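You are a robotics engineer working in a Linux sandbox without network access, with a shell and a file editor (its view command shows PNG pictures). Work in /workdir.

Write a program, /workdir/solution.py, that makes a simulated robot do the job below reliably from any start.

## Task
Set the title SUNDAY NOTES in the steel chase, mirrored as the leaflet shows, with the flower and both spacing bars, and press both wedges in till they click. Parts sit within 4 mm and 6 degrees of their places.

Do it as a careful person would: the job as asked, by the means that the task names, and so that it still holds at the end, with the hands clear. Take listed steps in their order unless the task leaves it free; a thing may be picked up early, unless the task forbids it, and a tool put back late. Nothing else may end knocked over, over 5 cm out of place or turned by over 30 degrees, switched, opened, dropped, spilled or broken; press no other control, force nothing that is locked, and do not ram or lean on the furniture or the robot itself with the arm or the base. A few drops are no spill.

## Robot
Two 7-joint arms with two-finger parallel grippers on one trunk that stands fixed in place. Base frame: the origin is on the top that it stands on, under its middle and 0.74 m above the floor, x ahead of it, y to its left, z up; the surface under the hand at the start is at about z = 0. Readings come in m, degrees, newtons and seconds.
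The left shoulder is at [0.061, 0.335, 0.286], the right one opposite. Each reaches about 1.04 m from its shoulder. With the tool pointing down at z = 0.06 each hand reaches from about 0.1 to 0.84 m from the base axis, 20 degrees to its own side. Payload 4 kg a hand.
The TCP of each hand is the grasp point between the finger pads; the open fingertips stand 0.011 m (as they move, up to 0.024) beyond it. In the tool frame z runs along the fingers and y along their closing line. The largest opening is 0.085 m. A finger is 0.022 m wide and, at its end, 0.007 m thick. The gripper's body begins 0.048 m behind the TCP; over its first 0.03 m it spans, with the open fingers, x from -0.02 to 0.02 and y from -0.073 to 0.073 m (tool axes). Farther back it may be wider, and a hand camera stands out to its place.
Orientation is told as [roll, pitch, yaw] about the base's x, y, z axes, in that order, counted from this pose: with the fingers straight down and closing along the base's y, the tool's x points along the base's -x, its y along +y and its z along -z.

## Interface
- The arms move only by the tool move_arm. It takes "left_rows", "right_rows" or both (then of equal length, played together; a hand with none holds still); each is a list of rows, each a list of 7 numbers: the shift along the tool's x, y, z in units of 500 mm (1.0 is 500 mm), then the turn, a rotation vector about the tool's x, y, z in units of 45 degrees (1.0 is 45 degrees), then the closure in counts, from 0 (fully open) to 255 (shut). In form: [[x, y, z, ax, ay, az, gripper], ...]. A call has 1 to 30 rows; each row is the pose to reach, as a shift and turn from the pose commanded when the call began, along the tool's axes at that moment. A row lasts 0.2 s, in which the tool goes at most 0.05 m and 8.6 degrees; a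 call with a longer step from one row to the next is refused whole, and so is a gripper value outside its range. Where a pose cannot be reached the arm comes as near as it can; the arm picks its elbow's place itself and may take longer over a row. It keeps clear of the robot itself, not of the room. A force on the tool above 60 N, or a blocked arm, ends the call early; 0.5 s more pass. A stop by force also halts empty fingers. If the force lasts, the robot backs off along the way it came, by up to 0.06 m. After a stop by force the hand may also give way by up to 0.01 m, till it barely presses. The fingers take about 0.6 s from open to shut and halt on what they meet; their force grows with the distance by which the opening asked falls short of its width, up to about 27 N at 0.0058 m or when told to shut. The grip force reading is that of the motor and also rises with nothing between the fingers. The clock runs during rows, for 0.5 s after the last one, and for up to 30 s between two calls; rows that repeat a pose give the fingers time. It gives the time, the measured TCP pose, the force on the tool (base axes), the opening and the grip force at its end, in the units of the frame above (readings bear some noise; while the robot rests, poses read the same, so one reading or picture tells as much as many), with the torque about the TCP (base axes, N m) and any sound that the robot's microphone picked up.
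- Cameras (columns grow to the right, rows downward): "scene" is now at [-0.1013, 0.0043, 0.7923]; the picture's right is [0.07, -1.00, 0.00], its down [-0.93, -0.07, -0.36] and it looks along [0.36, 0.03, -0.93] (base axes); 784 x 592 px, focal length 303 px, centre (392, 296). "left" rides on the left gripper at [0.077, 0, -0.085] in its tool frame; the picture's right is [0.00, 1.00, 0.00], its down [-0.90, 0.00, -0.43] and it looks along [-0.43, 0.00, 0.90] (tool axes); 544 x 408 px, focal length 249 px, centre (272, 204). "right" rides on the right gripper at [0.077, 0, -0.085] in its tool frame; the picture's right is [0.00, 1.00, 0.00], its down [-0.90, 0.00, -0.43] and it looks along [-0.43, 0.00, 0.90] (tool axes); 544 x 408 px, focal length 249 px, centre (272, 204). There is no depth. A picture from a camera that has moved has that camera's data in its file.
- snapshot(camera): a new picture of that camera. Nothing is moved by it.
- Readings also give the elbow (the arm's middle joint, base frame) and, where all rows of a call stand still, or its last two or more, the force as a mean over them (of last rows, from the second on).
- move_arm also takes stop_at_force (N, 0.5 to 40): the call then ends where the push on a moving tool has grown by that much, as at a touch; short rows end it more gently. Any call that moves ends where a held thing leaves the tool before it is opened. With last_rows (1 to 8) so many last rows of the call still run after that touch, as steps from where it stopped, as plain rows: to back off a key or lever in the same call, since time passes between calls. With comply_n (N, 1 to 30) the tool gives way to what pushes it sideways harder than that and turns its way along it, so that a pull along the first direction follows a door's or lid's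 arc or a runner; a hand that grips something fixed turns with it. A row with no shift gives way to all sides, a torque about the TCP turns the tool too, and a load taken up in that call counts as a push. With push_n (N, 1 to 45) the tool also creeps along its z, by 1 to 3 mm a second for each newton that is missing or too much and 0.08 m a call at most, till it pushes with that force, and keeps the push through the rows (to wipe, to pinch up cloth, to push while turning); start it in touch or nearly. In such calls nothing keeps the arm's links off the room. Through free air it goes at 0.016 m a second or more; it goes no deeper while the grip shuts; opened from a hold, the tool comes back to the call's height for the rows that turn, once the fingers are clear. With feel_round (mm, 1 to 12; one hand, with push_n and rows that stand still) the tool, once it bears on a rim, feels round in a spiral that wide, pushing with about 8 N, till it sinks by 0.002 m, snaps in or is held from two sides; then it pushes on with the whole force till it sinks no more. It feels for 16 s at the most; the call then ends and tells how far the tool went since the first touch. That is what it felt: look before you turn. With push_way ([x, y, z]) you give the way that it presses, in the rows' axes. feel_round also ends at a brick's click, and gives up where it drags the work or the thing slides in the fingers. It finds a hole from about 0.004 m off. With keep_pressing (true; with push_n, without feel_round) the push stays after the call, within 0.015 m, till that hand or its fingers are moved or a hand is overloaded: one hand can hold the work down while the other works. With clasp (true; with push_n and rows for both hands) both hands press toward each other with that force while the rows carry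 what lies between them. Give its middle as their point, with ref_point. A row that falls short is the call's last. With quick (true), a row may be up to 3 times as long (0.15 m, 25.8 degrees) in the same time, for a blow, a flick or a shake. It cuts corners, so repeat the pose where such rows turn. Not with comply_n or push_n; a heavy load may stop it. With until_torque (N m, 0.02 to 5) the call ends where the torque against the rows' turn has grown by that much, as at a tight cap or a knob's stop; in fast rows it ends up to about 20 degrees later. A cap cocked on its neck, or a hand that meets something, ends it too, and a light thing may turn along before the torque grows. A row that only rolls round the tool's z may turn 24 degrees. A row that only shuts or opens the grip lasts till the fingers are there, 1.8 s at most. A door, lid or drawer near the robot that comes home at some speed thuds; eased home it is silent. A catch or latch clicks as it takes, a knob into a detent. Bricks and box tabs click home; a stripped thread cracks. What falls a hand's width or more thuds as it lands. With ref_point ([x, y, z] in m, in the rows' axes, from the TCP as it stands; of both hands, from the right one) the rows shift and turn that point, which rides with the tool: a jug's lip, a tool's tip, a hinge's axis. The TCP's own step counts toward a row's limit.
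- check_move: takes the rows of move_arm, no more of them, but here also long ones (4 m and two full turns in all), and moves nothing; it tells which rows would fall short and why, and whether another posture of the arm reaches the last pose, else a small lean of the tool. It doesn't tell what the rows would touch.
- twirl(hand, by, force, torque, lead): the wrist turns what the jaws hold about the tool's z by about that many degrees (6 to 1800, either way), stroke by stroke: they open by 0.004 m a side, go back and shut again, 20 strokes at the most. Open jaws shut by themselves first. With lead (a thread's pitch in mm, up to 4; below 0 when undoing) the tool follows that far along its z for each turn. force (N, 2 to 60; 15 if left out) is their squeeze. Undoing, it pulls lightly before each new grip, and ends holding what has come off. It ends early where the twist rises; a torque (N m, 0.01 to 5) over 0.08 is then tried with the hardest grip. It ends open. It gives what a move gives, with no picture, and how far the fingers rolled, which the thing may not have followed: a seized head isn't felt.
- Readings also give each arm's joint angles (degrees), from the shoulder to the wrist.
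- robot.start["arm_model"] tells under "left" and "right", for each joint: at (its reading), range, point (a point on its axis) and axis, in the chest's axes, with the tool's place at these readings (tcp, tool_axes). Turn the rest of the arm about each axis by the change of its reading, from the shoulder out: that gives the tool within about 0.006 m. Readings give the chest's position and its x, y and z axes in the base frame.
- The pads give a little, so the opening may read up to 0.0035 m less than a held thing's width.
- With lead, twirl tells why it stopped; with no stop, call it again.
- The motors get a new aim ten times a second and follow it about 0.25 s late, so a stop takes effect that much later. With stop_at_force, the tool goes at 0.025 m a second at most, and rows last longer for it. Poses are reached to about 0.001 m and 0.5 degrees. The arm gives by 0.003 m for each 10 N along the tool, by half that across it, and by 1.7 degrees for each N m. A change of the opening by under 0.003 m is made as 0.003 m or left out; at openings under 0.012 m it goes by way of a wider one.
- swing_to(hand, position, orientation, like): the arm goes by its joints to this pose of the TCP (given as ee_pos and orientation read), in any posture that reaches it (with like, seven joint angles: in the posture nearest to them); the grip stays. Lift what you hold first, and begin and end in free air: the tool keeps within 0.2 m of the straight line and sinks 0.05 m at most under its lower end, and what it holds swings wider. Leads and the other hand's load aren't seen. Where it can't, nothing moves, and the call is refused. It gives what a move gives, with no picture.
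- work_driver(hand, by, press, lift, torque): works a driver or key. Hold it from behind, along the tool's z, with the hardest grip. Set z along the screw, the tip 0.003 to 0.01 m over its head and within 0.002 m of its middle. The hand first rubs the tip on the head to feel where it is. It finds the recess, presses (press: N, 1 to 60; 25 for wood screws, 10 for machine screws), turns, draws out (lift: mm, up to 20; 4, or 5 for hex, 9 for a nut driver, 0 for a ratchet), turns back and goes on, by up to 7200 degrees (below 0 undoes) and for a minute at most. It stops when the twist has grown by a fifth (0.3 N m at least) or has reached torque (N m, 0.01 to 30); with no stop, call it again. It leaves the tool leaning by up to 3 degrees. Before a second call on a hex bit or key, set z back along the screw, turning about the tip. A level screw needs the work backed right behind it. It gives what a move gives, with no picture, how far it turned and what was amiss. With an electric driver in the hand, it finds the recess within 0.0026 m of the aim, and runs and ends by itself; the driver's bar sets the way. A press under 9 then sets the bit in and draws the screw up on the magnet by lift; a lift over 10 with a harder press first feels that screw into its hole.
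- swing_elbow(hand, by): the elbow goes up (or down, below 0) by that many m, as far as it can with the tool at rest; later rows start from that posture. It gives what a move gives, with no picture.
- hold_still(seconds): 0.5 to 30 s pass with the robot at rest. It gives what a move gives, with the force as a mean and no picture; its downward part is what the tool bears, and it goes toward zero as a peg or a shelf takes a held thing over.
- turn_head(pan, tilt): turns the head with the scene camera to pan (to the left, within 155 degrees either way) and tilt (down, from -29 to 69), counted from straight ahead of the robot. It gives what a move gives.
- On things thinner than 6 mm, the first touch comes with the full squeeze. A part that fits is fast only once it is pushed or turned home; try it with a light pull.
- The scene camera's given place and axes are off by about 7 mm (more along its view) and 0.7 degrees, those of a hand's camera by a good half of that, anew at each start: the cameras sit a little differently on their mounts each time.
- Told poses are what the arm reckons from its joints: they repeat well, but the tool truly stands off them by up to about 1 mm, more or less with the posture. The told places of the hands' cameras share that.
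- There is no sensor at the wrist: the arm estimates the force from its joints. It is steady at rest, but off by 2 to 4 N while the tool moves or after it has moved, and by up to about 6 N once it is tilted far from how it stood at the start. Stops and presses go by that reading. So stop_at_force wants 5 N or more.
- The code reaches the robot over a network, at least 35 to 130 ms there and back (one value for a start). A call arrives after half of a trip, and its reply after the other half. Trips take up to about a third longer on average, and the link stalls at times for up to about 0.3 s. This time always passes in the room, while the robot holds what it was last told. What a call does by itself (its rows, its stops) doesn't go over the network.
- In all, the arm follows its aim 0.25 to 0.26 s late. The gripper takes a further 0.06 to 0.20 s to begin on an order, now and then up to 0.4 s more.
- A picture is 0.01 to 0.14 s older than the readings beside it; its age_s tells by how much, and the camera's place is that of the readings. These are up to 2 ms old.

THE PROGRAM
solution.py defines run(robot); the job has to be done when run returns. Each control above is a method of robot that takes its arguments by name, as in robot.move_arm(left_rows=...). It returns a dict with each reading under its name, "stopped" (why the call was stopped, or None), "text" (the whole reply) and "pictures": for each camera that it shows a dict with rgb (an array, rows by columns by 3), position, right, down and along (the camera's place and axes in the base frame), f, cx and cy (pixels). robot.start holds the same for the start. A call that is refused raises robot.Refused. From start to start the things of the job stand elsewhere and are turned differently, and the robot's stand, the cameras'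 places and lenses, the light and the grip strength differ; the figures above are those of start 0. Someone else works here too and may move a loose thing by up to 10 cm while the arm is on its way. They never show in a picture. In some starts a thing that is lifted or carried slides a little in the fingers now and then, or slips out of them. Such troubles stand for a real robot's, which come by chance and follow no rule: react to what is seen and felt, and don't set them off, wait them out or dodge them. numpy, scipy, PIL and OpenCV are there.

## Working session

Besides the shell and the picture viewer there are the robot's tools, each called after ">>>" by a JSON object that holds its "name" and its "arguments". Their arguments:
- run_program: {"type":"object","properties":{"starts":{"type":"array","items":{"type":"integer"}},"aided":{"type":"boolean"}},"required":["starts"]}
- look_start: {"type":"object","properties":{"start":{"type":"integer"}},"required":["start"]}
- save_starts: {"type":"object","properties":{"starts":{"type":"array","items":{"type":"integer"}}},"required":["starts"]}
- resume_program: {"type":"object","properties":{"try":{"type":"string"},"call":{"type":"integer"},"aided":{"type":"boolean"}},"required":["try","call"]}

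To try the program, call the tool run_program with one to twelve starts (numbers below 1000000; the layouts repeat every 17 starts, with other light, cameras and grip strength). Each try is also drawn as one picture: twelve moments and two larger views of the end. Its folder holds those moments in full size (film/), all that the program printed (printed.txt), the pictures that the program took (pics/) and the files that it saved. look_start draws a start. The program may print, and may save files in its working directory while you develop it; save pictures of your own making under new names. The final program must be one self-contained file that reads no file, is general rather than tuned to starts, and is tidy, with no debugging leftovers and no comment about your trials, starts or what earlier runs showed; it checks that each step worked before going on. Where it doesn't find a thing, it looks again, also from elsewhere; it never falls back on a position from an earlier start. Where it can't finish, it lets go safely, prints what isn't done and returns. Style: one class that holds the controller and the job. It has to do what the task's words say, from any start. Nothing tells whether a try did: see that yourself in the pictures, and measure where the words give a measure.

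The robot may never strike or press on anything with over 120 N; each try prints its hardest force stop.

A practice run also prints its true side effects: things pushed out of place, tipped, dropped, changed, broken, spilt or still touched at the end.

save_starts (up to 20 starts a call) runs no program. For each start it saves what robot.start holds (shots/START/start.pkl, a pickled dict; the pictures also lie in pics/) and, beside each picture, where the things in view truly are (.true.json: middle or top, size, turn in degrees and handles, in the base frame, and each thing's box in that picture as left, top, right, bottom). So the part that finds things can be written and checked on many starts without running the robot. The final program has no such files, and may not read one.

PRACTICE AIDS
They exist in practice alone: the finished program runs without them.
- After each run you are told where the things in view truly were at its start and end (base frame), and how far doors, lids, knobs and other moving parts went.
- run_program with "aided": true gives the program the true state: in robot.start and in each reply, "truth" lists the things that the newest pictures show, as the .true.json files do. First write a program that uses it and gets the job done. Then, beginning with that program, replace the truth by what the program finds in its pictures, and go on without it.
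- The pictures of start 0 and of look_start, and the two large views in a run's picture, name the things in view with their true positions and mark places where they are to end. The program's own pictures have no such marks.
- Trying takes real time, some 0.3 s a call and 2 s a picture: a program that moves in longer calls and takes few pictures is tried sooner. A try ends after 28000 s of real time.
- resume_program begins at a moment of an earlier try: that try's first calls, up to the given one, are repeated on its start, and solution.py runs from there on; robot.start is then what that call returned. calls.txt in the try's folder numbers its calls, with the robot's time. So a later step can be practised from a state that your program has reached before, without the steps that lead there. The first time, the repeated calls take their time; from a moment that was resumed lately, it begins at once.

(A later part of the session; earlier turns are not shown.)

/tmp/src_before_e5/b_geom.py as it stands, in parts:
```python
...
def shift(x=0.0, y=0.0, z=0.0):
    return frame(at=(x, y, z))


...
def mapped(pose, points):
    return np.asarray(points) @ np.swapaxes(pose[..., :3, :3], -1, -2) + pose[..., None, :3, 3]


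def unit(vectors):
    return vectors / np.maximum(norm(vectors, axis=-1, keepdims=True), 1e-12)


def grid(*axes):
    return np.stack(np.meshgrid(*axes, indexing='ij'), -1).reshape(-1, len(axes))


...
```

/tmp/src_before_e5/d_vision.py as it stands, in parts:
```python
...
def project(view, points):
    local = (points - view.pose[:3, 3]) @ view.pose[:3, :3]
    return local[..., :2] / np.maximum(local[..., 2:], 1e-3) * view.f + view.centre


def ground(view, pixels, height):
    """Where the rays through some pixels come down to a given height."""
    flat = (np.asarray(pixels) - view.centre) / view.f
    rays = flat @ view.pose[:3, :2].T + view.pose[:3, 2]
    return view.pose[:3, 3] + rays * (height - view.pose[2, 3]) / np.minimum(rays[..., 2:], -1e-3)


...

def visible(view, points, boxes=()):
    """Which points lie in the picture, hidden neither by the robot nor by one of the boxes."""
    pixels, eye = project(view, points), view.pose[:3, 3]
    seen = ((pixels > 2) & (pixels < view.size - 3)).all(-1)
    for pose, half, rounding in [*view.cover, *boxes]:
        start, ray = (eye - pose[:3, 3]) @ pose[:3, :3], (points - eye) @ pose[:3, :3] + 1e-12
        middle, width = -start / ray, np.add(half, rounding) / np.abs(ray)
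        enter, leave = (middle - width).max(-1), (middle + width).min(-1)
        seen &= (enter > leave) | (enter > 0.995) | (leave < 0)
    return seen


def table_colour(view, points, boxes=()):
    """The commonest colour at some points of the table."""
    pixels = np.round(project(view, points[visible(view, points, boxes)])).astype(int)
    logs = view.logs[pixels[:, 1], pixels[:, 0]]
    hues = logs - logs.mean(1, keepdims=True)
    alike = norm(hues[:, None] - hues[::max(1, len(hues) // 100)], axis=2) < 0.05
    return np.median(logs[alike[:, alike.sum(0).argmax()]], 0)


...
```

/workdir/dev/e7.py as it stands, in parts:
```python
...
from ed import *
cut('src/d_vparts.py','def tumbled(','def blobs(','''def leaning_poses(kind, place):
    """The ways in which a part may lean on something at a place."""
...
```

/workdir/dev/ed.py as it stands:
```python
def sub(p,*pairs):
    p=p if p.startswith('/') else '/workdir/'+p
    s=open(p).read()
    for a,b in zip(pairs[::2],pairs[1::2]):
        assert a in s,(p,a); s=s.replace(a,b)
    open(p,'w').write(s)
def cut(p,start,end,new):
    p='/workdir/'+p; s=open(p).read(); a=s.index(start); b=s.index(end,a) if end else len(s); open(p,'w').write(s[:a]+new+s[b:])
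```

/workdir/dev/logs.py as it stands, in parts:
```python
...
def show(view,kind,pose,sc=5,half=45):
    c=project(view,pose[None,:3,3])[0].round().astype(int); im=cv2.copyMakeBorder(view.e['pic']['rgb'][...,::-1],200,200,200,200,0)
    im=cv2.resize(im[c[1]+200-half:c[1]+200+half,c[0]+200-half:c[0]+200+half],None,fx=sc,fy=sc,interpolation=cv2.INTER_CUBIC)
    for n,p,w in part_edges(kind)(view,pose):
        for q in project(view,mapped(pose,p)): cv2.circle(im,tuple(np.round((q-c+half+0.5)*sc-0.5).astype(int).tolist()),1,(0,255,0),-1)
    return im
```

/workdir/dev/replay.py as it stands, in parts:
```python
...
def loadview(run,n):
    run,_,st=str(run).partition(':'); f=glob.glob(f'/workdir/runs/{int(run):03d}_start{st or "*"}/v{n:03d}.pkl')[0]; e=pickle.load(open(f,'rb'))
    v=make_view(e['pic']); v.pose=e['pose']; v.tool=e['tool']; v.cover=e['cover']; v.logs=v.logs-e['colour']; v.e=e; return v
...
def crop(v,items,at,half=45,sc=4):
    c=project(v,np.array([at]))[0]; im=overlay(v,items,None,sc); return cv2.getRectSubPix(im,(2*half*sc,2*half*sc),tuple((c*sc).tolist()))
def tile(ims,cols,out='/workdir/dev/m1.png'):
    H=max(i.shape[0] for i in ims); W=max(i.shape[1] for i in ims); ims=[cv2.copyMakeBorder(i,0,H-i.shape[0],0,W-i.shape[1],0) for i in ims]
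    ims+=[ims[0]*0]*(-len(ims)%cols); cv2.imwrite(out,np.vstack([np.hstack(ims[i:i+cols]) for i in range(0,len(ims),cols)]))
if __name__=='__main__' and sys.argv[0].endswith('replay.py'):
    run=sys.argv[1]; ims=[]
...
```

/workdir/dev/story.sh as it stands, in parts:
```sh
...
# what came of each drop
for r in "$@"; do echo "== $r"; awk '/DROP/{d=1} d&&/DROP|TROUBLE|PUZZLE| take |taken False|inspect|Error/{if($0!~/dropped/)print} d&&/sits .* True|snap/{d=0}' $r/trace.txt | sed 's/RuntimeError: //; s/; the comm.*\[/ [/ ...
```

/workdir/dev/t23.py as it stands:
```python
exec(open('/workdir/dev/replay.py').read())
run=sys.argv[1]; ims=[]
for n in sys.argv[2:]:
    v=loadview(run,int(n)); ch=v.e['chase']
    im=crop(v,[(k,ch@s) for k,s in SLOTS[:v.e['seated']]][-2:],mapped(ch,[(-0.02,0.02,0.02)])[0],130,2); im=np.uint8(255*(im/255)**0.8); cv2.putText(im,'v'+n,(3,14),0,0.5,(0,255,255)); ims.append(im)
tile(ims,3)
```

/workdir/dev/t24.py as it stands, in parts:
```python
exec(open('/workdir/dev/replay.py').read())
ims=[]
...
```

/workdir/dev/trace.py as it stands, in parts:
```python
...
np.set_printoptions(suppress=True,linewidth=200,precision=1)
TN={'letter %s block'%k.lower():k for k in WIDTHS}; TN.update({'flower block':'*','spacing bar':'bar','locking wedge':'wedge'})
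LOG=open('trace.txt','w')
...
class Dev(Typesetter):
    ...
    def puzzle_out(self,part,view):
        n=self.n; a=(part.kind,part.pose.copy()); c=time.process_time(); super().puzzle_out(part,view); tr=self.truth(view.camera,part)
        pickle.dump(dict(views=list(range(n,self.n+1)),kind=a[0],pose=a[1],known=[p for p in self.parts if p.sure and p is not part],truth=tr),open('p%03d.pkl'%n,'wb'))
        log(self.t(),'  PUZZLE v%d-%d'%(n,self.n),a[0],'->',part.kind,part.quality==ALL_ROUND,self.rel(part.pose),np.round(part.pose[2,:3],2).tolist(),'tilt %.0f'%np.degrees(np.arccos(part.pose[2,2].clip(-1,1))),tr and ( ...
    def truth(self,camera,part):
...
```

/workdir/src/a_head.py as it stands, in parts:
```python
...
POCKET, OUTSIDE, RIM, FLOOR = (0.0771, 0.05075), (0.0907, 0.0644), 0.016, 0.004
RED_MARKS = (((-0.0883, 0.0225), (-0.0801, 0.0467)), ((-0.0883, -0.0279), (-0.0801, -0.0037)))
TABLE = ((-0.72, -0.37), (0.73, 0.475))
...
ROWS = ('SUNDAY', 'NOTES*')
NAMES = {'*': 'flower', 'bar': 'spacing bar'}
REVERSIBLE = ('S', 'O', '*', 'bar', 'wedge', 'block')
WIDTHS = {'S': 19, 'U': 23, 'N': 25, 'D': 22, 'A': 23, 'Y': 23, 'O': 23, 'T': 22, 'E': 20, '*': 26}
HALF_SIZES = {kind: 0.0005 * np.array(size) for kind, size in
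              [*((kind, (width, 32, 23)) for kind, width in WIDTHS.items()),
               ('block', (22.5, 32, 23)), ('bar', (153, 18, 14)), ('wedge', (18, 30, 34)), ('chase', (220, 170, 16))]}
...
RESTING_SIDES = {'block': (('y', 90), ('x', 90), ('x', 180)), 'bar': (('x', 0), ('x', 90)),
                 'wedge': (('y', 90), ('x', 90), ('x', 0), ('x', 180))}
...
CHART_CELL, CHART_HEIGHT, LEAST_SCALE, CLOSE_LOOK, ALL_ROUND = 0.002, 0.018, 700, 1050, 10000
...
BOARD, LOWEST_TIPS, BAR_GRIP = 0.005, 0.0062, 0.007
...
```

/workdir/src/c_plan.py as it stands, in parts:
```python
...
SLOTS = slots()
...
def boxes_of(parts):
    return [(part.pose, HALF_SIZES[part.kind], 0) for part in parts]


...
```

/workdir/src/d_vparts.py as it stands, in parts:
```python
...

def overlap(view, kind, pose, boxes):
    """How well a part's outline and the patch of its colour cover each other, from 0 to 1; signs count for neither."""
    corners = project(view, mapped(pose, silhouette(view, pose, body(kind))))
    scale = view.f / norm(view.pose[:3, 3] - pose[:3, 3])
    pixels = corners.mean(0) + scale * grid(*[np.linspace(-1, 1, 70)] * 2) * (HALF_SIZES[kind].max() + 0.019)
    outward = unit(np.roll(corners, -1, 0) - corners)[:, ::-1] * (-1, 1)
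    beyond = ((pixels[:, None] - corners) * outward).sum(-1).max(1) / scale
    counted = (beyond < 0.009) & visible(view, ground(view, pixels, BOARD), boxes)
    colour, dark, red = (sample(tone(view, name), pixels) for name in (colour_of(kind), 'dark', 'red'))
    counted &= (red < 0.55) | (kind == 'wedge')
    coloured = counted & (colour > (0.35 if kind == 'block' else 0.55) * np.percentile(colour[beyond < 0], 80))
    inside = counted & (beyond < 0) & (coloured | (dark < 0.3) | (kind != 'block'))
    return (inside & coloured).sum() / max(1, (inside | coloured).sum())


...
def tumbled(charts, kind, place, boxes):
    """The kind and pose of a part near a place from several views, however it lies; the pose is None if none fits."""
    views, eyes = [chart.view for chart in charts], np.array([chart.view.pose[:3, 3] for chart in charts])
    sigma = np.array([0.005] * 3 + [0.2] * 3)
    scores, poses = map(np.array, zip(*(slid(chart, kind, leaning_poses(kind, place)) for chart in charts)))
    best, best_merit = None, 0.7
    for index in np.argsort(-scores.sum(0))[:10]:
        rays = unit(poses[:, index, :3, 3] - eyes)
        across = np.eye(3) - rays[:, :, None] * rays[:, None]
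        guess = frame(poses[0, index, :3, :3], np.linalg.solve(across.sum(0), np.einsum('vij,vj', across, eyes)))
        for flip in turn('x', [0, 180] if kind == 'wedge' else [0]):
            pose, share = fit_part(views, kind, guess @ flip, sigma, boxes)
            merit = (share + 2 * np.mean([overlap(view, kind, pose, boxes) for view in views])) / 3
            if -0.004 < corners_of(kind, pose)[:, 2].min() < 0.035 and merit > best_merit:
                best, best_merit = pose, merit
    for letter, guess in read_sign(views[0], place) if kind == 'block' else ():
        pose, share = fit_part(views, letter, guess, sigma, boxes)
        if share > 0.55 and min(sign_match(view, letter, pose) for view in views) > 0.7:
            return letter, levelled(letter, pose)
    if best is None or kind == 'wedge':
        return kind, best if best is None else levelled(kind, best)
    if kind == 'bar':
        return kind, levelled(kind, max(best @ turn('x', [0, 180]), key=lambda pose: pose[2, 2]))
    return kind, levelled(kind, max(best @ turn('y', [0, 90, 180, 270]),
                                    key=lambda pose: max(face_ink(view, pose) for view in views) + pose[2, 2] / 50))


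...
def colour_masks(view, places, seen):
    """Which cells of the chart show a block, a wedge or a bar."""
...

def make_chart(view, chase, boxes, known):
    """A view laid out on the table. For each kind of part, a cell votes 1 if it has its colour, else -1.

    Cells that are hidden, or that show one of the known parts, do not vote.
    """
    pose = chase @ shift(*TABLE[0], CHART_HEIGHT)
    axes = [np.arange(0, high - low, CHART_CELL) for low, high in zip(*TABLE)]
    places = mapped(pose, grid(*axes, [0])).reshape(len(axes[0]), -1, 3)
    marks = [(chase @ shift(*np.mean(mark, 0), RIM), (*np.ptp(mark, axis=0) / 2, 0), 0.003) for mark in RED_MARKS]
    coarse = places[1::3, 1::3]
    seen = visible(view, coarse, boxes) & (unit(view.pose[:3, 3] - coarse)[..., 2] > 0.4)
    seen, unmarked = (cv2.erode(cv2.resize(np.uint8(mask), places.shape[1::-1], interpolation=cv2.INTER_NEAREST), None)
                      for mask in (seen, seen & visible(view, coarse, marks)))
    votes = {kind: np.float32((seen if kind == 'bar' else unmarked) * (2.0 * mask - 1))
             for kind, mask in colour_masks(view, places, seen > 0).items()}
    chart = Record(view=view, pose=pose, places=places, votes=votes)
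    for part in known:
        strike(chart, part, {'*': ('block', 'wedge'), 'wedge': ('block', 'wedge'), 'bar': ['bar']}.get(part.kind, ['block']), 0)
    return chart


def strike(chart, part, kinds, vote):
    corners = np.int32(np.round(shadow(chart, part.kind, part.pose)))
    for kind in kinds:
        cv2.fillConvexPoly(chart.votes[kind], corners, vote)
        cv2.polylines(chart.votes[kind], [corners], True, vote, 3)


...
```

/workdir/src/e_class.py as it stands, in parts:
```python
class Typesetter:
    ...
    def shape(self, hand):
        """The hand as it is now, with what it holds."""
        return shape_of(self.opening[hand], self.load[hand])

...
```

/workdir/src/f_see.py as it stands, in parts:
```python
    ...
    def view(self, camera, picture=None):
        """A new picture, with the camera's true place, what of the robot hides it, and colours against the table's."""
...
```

```bash
cd /workdir; grep -nE "DROP|TROUBLE|PUZZLE| take |taken False|inspect|sits .* False" runs/024_start33/trace.txt | grep -v dropped | sed 's/RuntimeError: //; s/; the comm.*\[/ [/; s/  */ /g; s/array//g; s/ cost.*//' | cut -c1-170 | head -90
```

```text
11: 49 PUZZLE v6-9 T -> T True [-27.3 -4.6 15.3] [-0.0, 0.0, 1.0] tilt 0 ('true', 'T', ([-27. , -4.6, 15.3]), 0) cpu 1
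12: 55 take T right [-27.3 -4.6 15.3] MOVE lean 0
25: 102 take S left [410.2 98.7 10.7] SET lean 0
32: 128 take U left [-199.5 69.2 15.4] SET lean 10
37: 145 DROP U from [43.8 35.5 16.4] to (([41. , 33.9, 16. ]), 'tilt 0')
38: 145 TROUBLE the U is not in the left hand ['advance', 'set_part', 'guide', 'check_grip']
41: 158 PUZZLE v23-26 U -> U True [40.5 34.6 15.6] [-0.0, -0.0, 1.0] tilt 0 ('true', 'U', ([41. , 33.9, 16. ]), 0) cpu 2
42: 163 take U left [40.5 34.6 15.6] SET lean 10
50: 185 inspect v31 2 -> 2 [] worst mm 1.0 yaw 1.3 share 0.89 match 0.73
51: 189 take N left [-360.6 30.5 14. ] SET lean 0
54: 200 DROP N from [-3.4 30.7 57.7] to (([-12.1, 31.9, 16.2]), 'tilt 0')
57: 214 PUZZLE v34-37 N -> N True [-12.3 31.7 15.9] [-0.0, 0.0, 1.0] tilt 0 ('true', 'N', ([-12.1, 31.9, 16.2]), 0) cpu 2
58: 218 take N left [-12.3 31.7 15.9] SET lean 20
66: 240 inspect v42 3 -> 3 [] worst mm 1.6 yaw 0.6 share 0.81 match 0.72
68: 255 take D right [ -91.5 -120.4 10.1] SET lean 11
71: 267 DROP D from [-13.4 17.8 57.8] to (([-16.9, -1.8, 16.2]), 'tilt 0')
76: 283 PUZZLE v46-49 D -> D True [-16.8 -2.2 16.2] [-0.0, -0.0, 1.0] tilt 0 ('true', 'D', ([-16.9, -1.8, 16.2]), 0) cpu 2
77: 288 take D right [-16.8 -2.2 16.2] SET lean 0
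85: 310 inspect v54 4 -> 4 [] worst mm 1.2 yaw 0.4 share 0.81 match 0.84
86: 320 take A right [-155. -149.5 11.5] MOVE lean 15
90: 340 take A right [ -0. -140. 11.5] SET lean 0
95: 356 DROP A from [-26.2 35.5 16.4] to (([-28. , 34.8, 15.6]), 'tilt 0')
96: 356 TROUBLE the A is not in the right hand ['advance', 'set_part', 'guide', 'check_grip']
99: 370 PUZZLE v60-63 A -> A True [-28.7 34.7 15.7] [-0.0, -0.0, 1.0] tilt 0 ('true', 'A', ([-28. , 34.8, 15.6]), 0) cpu 2
100: 375 take A right [-28.7 34.7 15.7] SET lean 0
108: 398 inspect v68 5 -> 5 [] worst mm 1.2 yaw 0.4 share 0.82 match 0.84
109: 401 take Y right [165.5 96.5 9.8] SET lean 0
117: 428 inspect v73 6 -> 6 [] worst mm 2.2 yaw 0.4 share 0.83 match 0.84
120: 438 take bar right [293.8 204.1 7.2] SET lean 0
123: 449 DROP bar from [52.3 4.3 52.4] to (([79.1, 1.1, 24.4]), 'tilt 86')
128: 466 PUZZLE v78-81 bar -> bar True [79.7 1.6 24.7] [0.0, -1.0, -0.0] tilt 90 ('true', 'bar', ([80.1, 1.1, 24.4]), 90) cpu 4
130: 485 take bar left [79.7 1.6 24.7] TIP lean 0
135: 516 PUZZLE v84-87 bar -> bar True [ 88.7 -12.3 21.6] [0.0, 0.0, 1.0] tilt 0 ('true', 'bar', ([ 89.1, -11.9, 22.4]), 180) cpu 4
136: 526 take bar left [ 88.7 -12.3 21.6] SET lean 10
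154: 558 inspect v92 7 -> 7 [] worst mm 1.6 yaw 1.6 share 0.82 match 0.72
156: 569 take N right [402.7 176. 10.1] SET lean 0
163: 596 take O right [ 57.8 158.8 8.3] SET lean 0
166: 607 DROP O from [80.4 9.4 57. ] to (([117.8, -1.1, 15.5]), 'tilt 16')
170: 617 inspect v100 8 -> 8 [] worst mm 1.1 yaw 1.1 share 0.87 match 0.77
171: 622 take O right [121.5 -2.9 11.1] SET lean 5
178: 648 take T right [174.4 -0.2 11.7] SET lean 0
185: 673 take E right [ 0.3 97.9 10. ] SET lean 0
193: 714 take S left [-237.4 -177.2 10.5] MOVE lean 60
198: 753 take S right [175. 0. 11.5] SET lean 0
205: 778 take * right [ 155. -160.6 13.5] SET lean 0
213: 801 inspect v123 13 -> 13 [] worst mm 2.4 yaw 2.0 share 0.82 match 0.71
217: 817 take bar left [-283.7 203.5 7. ] SET lean 20
220: 828 DROP bar from [-50.6 -6.2 52.6] to (([ 0.5, 9.7, 10.6]), 'tilt 180')
226: 849 inspect v130 13 -> 12 [] worst mm 4.2 yaw 3.0 share 0.78 match 0.78
229: 860 PUZZLE v131-134 * -> * True [-46.4 -18.6 15.9] [-0.0, -0.0, 1.0] tilt 0 ('true', '*', ([-46.8, -19.2, 15.9]), 0) cpu 2
231: 879 take * right [-46.4 -18.6 15.9] SET lean 0
239: 902 inspect v139 13 -> 13 [] worst mm 2.1 yaw 0.4 share 0.77 match 0.75
240: 906 take bar right [-121.8 47.7 5.9] SET lean 1
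258: 947 PUZZLE v144-147 wedge -> wedge True [-19.2 165.9 9. ] [-1.0, -0.0, 0.0] tilt 90 None cpu 3
259: 957 take wedge right [-19.2 165.9 9. ] MOVE lean 0
265: 983 PUZZLE v150-153 wedge -> wedge True [174.9 35.4 8.9] [1.0, -0.0, -0.0] tilt 90 None cpu 3
266: 991 take wedge right [174.9 35.4 8.9] ROLL lean 35
270:1011 take wedge right [175. 35. 17.] SET lean 0
273:1021 DROP wedge from [-46.2 34.3 62.5] to (([-18.9, 15.5, 33.5]), 'tilt 118')
280:1041 PUZZLE v160-163 wedge -> wedge False [-24.2 16. 11.1] [-1.0, -0.0, 0.0] tilt 90 ('true', 'wedge', ([-18.9, 15.5, 33.5]), 118) cpu 3
283:1054 PUZZLE v164-167 wedge -> wedge False [-25. 12.9 11.1] [-1.0, 0.0, 0.0] tilt 90 ('true', 'wedge', ([-18.9, 15.5, 33.5]), 118) cpu 3
285:1059 v168 sits wedge False
287:1062 v169 sits wedge False
289:1065 v170 sits wedge False
290:1065 inspect v170 14 -> 14 [4] worst mm 2.3 yaw 0.7 share 0.42 match 0.47
293:1075 PUZZLE v171-173 wedge -> wedge True [-127.7 161.2 8.9] [1.0, 0.0, -0.0] tilt 90 ('true', 'wedge', ([-128. , 160.6, 8.8]), 90) cpu 2
294:1086 take wedge right [-127.7 161.2 8.9] ROLL lean 35
298:1109 take wedge right [175. 35. 17.] SET lean 0
302:1120 TROUBLE the arm fell short ['advance', 'set_part', 'travel', 'sweep_to', 'go']
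305:1134 v178 sits wedge False
306:1134 inspect v178 14 -> 14 [] worst mm 2.5 yaw 0.6 share 0.78 match 0.72
307:1139 take wedge right [174.7 35.2 17.2] SET lean 0
316:1152 TROUBLE stopped in row 5 (right hand): the force on the tool changed by as much as w ['advance', 'set_part', 'guide']
319:1166 v182 sits wedge False
321:1169 v183 sits wedge False
323:1172 v184 sits wedge False
324:1172 inspect v184 14 -> 14 [5] worst mm 3.5 yaw 1.2 share 0.15 match 0.07
325:1178 take wedge right [175. 35.5 17.2] SET lean 0
333:1194 TROUBLE stopped in row 6 (right hand): the force on the tool changed by as much as w ['advance', 'set_part', 'guide']
336:1208 v188 sits wedge False
338:1211 v189 sits wedge False
340:1214 v190 sits wedge False
341:1214 inspect v190 14 -> 14 [5] worst mm 4.1 yaw 3.4 share 0.20 match 0.06
342:1219 take wedge right [175. 34. 17.3] SET lean 20
350:1235 TROUBLE stopped in row 6 (right hand): the force on the tool changed by as much as w ['advance', 'set_part', 'guide']
353:1251 v194 sits wedge False
355:1254 v195 sits wedge False
357:1256 v196 sits wedge False
358:1256 inspect v196 14 -> 14 [5] worst mm 3.6 yaw 1.6 share 0.20 match 0.12
359:1262 take wedge right [175.1 34.7 17.3] SET lean 20
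```

```bash
cd /workdir; sed -n 270,316p runs/024_start33/trace.txt | cut -c1-220; python dev/t23.py 24:33 160 162 165 177 178 181
```

```text
1011 take wedge right [175.  35.  17.] SET lean 0 cost 0.6
1011   v156: wedge wedge
1018   taken True v157 [338.4 -25.   17.1] tilt 0.0 width 30.0
1021 DROP wedge from [-46.2  34.3  62.5] to (array([-18.9,  15.5,  33.5]), 'tilt 118')
1023 examine wedge [-68.   34.9  19. ] 0
1027   v158: wedge wedge?
1027 examine wedge [-13.5  11.   11.1] 0
1030   v159: wedge wedge?
1030 examine wedge [-26.   13.2  11.2] 1
1033   v160: wedge wedge?
1041   PUZZLE v160-163 wedge -> wedge False [-24.2  16.   11.1] [-1.0, -0.0, 0.0] tilt 90 ('true', 'wedge', array([-18.9,  15.5,  33.5]), 118) cpu 3
1041 examine wedge [-24.2  16.   11.1] 2
1046   v164: wedge wedge?
1054   PUZZLE v164-167 wedge -> wedge False [-25.   12.9  11.1] [-1.0, 0.0, 0.0] tilt 90 ('true', 'wedge', array([-18.9,  15.5,  33.5]), 118) cpu 3
1059   v168 chase [ 0.1  0.9 -0.4] 0.39
1059   v168 sits wedge False
1062   v169 chase [-0.3 -0.   0.1] 0.03
1062   v169 sits wedge False
1065   v170 chase [-0.1 -0.2 -0. ] -0.26
1065   v170 sits wedge False
1065 inspect v170 14 -> 14 [4] worst mm 2.3 yaw 0.7 share 0.42 match 0.47
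1065 examine wedge [-127.9  161.4    9.4] 0
1069   v171: wedge wedge?
1075   PUZZLE v171-173 wedge -> wedge True [-127.7  161.2    8.9] [1.0, 0.0, -0.0] tilt 90 ('true', 'wedge', array([-128. ,  160.6,    8.8]), 90) cpu 2
1086 take wedge right [-127.7  161.2    8.9] ROLL lean 35 cost 1.4
1086   v174: wedge wedge?
1093   taken True v175 [466.3 277.7   9.6] tilt 0.0 width 30.0
1104   put aside [175.  35.  17.]
1109 take wedge right [175.  35.  17.] SET lean 0 cost 1.0
1109   v176: wedge? wedge
1116   taken True v177 [339.5 -24.6  16.7] tilt 0.0 width 30.0
     short: [ 4.4  0.  -6.5] [ 53.   56.2 -23.1  62.2  20.9  65.   14.5] [-1.8  1.1 10.1] []
1120 TROUBLE RuntimeError: the arm fell short ['advance', 'set_part', 'travel', 'sweep_to', 'go']
1130   put aside [175.  35.  17.]
1134   v178 chase [ 0.2  0.3 -0.2] -0.17
1134   v178 sits wedge False
1134 inspect v178 14 -> 14 [] worst mm 2.5 yaw 0.6 share 0.78 match 0.72
1139 take wedge right [174.7  35.2  17.2] SET lean 0 cost 0.4
1139   v179: wedge? wedge
1145   taken True v180 [339.9 -24.1  17.2] tilt 0.0 width 30.0
1149   v181 load moved [ 0.6  0.  -1. ] [-0.   2.9  0. ]
1149   v181 chase [-0.1  0.6 -0.2] 0.13
     short: [ 0.4  1.2 -5. ] [ 55.2  58.1 -20.6  58.5  20.1  69.   15.1] [ 1.9 -0.9  8.2] []
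1150     at [-0.9  1.3 29. ] [ 0.2  0.1 -0.2] force [0.9 1.9 8.2]
1152    ! move_arm stopped in row 5 (right hand): the force on the tool changed by as muc 
1152     at [-1.3  0.8 29. ] [ 0.1 -0.  -0.1] force [-0.1  2.3  3.1]
1152 TROUBLE RuntimeError: stopped in row 5 (right hand): the force on the tool changed by as much as w ['advance', 'set_part', 'guide']
```

View /workdir/dev/m1.png

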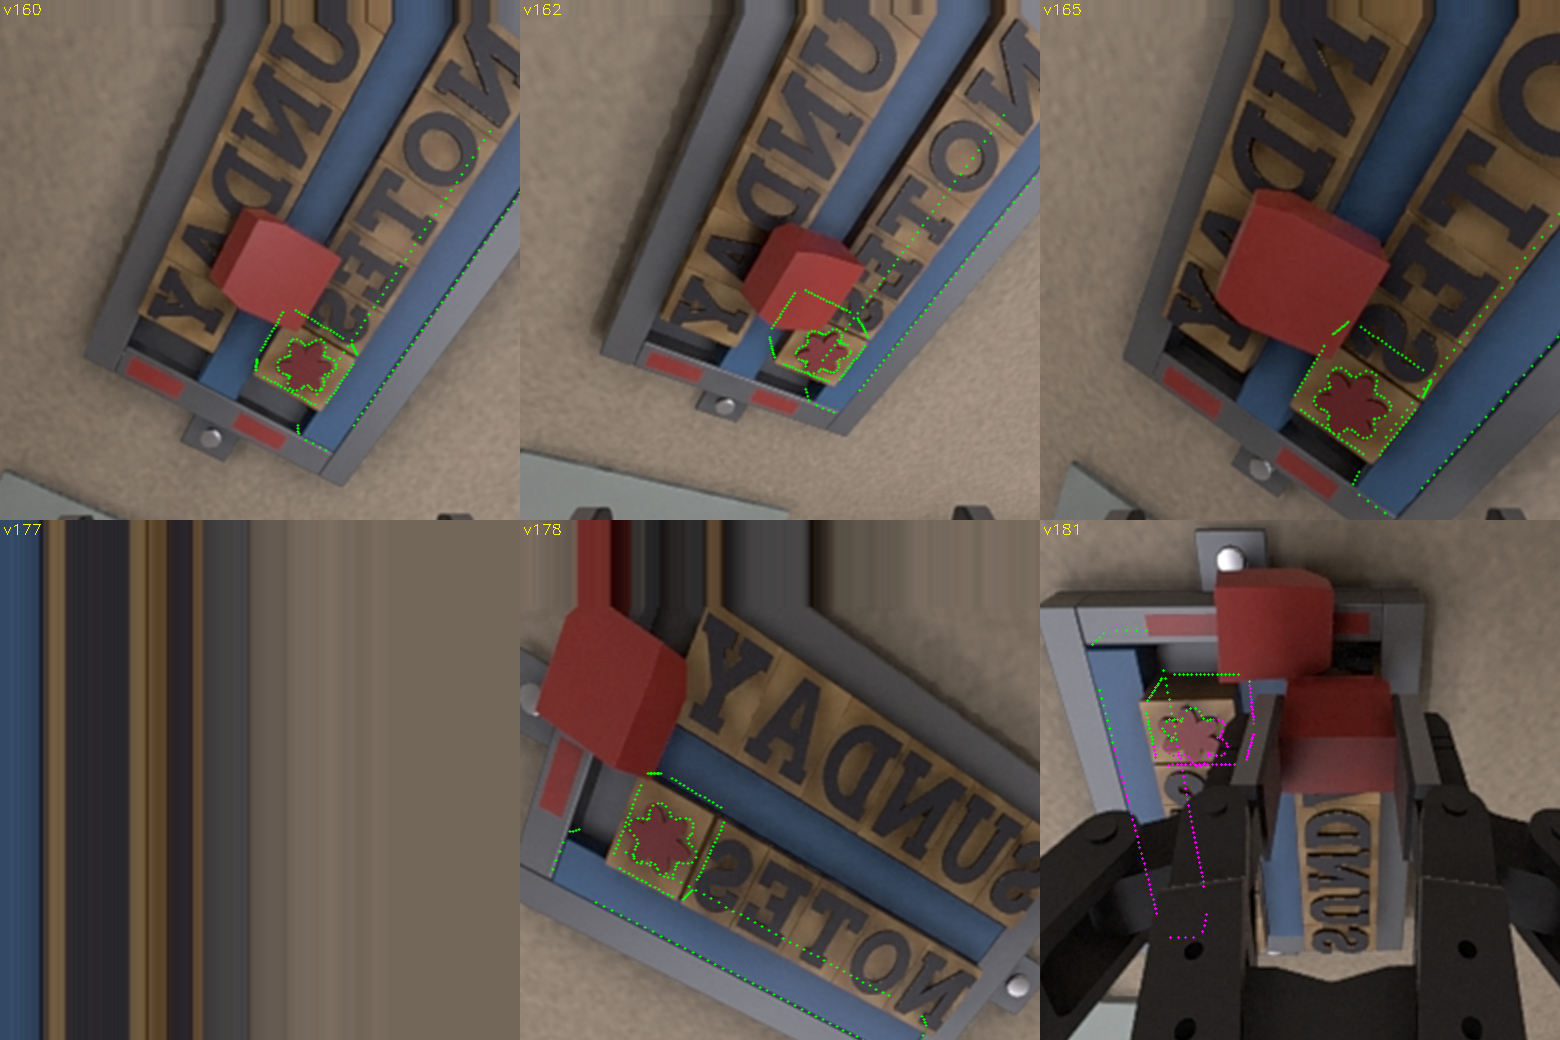

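```bash
cd /workdir; cat > dev/e8.py <<'E'
import sys; sys.path.insert(0,'/workdir/dev')
from ed import *
cut('src/d_vision.py','def visible(','def table_colour(','''def crossing(view, points, box):
    """At which shares of their way the rays to some points enter and leave a box."""
    (pose, half, rounding), eye = box, view.pose[:3, 3]
    start, ray = (eye - pose[:3, 3]) @ pose[:3, :3], (points - eye) @ pose[:3, :3] + 1e-12
    middle, width = -start / ray, np.add(half, rounding) / np.abs(ray)
    return (middle - width).max(-1), (middle + width).min(-1)


def visible(view, points, boxes=()):
    """Which points lie in the picture, hidden neither by the robot nor by one of the boxes."""
    pixels = project(view, points)
    seen = ((pixels > 2) & (pixels < view.size - 3)).all(-1)
    for box in [*view.cover, *boxes]:
        enter, leave = crossing(view, points, box)
        seen &= (enter > leave) | (enter > 0.995) | (leave < 0)
    return seen


''')
sub('src/d_vparts.py','''def overlap(view, kind, pose, boxes):
    """How well a part's outline and the patch of its colour cover each other, from 0 to 1; signs count for neither."""
''','''def overlap(view, kind, pose, boxes, alike):
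    """How well a part's outline and the patch of its colour cover each other, from 0 to 1.

    Signs count for neither, nor does what boxes hide of the part, nor the colour of things alike around it.
    """
''','''    counted = (beyond < 0.009) & visible(view, ground(view, pixels, BOARD), boxes)
''','''    eye, floor = view.pose[:3, 3], ground(view, pixels, BOARD)
    surface = eye + (floor - eye) * crossing(view, floor, (pose, HALF_SIZES[kind], 0))[0][:, None]
    counted = np.where(beyond < 0, visible(view, surface, boxes), (beyond < 0.009) & visible(view, floor, alike))
''','overlap(view, kind, pose, boxes)\n','overlap(view, kind, pose, boxes, boxes)\n',
'''            merit = (share + 2 * np.mean([overlap(view, kind, pose, boxes) for view in views])) / 3
''','''            merit = (share + 2 * np.mean([overlap(view, kind, pose, boxes, charts[0].alike[kind]) for view in views])) / 3
''')
cut('src/d_vparts.py','def make_chart(','def strike(','''def make_chart(view, chase, boxes, known):
    """A view laid out on the table. For each kind of part, a cell votes 1 if it has its colour, else -1.

    Cells do not vote if they are hidden, or show a known thing that may look alike.
    """
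    pose = chase @ shift(*TABLE[0], CHART_HEIGHT)
    axes = [np.arange(0, high - low, CHART_CELL) for low, high in zip(*TABLE)]
    places = mapped(pose, grid(*axes, [0])).reshape(len(axes[0]), -1, 3)
    marks = [(chase @ shift(*np.mean(mark, 0), RIM), (*np.ptp(mark, axis=0) / 2, 0), 0.003) for mark in RED_MARKS]
    coarse = places[1::3, 1::3]
    seen = visible(view, coarse, boxes) & (unit(view.pose[:3, 3] - coarse)[..., 2] > 0.4)
    seen, unmarked = (cv2.erode(cv2.resize(np.uint8(mask), places.shape[1::-1], interpolation=cv2.INTER_NEAREST), None)
                      for mask in (seen, seen & visible(view, coarse, marks)))
    votes = {kind: np.float32((seen if kind == 'bar' else unmarked) * (2.0 * mask - 1))
             for kind, mask in colour_masks(view, places, seen > 0).items()}
    chart = Record(view=view, pose=pose, places=places, votes=votes, alike={'wedge': marks, 'block': [], 'bar': []})
    for part in known:
        kinds = {'*': ['block', 'wedge'], 'wedge': ['block', 'wedge'], 'bar': ['bar']}.get(part.kind, ['block'])
        strike(chart, part, kinds, 0)
        for kind in kinds:
            chart.alike[kind] += boxes_of([part])
    return chart


''')
E
python dev/e8.py; cat > dev/t25.py <<'E'
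# t25.py [RUN:START:V ...] : the all-round solver on saved cases
exec(open('/workdir/dev/replay.py').read())
from multiprocessing import Pool
TN={'letter %s block'%k.lower():k for k in WIDTHS}; TN.update({'flower block':'*','spacing bar':'bar','locking wedge':'wedge'})
middle, half = np.add(OUTSIDE, POCKET) / 2, np.subtract(OUTSIDE, POCKET) / 2
def one(f):
    e=pickle.load(open(f,'rb')); run=f.split('/')[-2].replace('_start',':'); V=[loadview(run,n) for n in e['views']]; ch=V[0].e['chase']; tr=e['truth']
    known=[Record(kind=k,pose=ch@s) for k,s in SLOTS[:V[0].e['seated']]]+e['known']
    rim=[(ch@shift(s*middle[0],0,RIM/2),(half[0],OUTSIDE[1],RIM/2),0) for s in (-1,1)]+[(ch@shift(0,s*middle[1],RIM/2),(OUTSIDE[0],half[1],RIM/2),0) for s in (-1,1)]
    kind=e['kind'] if e['kind'] in RESTING_SIDES else 'block'; P=e['pose'][:3,3]
    k,p=tumbled([make_chart(v,ch,[],known) for v in V],kind,P,boxes_of(known)+rim) if len(V)>1 else (kind,None)
    tilt=p is not None and np.degrees(np.arccos(p[2,2].clip(-1,1))); name='%s:%d'%(run,e['views'][0])
    if tr and norm(tr['centre']-P)>0.05: tr=None
    dt=tr and p is not None and (abs(tilt-tr['tilt']) if k!='bar' else min(abs(tilt-tr['tilt']),abs(180-tilt-tr['tilt'])))
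    bad=p is None or bool(tr and (norm(tr['centre']-p[:3,3])>0.0025 or dt>7))
    s='%s n%d %s->%s '%(name,len(V),e['kind'],k)+('NONE' if p is None else 'tilt %.0f'%tilt)+(' true %s tilt %.0f'%(TN[tr['name']],tr['tilt'])+('' if p is None else ' err %.1f'%(1e3*norm(tr['centre']-p[:3,3]))) if tr else '')
    ims=[crop(v,[(k,p)] if p is not None else [],P if p is None else p[:3,3],*([99,1] if kind=='bar' else [33,3])) for v in V]
    ims=[np.uint8(255*(im/255)**0.8) for im in ims]; cv2.putText(ims[0],name,(3,14),0,0.5,(0,255,255))
    return bad,s,ims+[ims[0]*0]*(4-len(ims))
if __name__=='__main__':
    A=sys.argv[1:]; F=[]
    for a in A:
        r,st,v=(a.split(':')+['*','*'])[:3]; F+=sorted(glob.glob('/workdir/runs/%03d_start%s/p%s.pkl'%(int(r),st,v if v=='*' else '%03d'%int(v))))
    R=Pool(8).map(one,F); show=[r for r in R if r[0] or len(F)<=12]
    for r in show: print(r[1])
    print(len(R),'cases,',sum(r[0] for r in R),'bad')
    if show: tile([im for r in show[:14] for im in r[2]],8)
E
nproc; time OMP_NUM_THREADS=1 python dev/t25.py 24
```

```text
2
024:18:98 n4 block->block NONE true T tilt 180
024:20:63 n4 block->block tilt 90 true S tilt 90 err 2.9
024:20:84 n4 bar->bar tilt 60 true bar tilt 0 err 1.7
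024:20:137 n4 block->block tilt 90 true S tilt 90 err 2.8
024:20:184 n4 block->block NONE true S tilt 90
024:20:188 n4 block->block NONE true S tilt 90
024:20:195 n3 block->block tilt 90 true E tilt 180 err 1.7
024:20:200 n4 block->block tilt 172 true E tilt 90 err 3.0
024:20:265 n3 wedge->wedge NONE true wedge tilt 90
024:20:268 n3 wedge->wedge NONE true wedge tilt 90
024:20:273 n4 wedge->wedge NONE true wedge tilt 90
024:22:79 n4 block->block tilt 90 true T tilt 90 err 3.6
024:22:105 n3 block->block tilt 90 true E tilt 90 err 3.7
024:22:116 n4 block->block tilt 99 true E tilt 90 err 0.8
024:22:122 n4 block->block tilt 90 true E tilt 90 err 2.5
024:22:202 n3 wedge->wedge tilt 100 true wedge tilt 90 err 0.6
024:24:82 n4 O->block tilt 90 true O tilt 0 err 2.1
024:24:125 n4 wedge->wedge NONE true wedge tilt 90
024:24:129 n4 wedge->wedge NONE true wedge tilt 90
024:24:148 n3 wedge->wedge NONE true wedge tilt 90
024:24:151 n3 wedge->wedge NONE true wedge tilt 90
024:31:103 n3 block->block tilt 180 true O tilt 180 err 2.9
024:31:109 n4 block->block tilt 90 true O tilt 90 err 2.9
024:31:132 n4 block->block tilt 76 true E tilt 90 err 3.9
024:31:138 n4 block->block tilt 90 true E tilt 180 err 0.8
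024:31:185 n3 wedge->wedge NONE
024:31:194 n4 wedge->wedge NONE
024:31:198 n4 wedge->wedge NONE
111 cases, 28 bad
real	2m19.760s
user	4m32.016s
sys	0m1.191s
```

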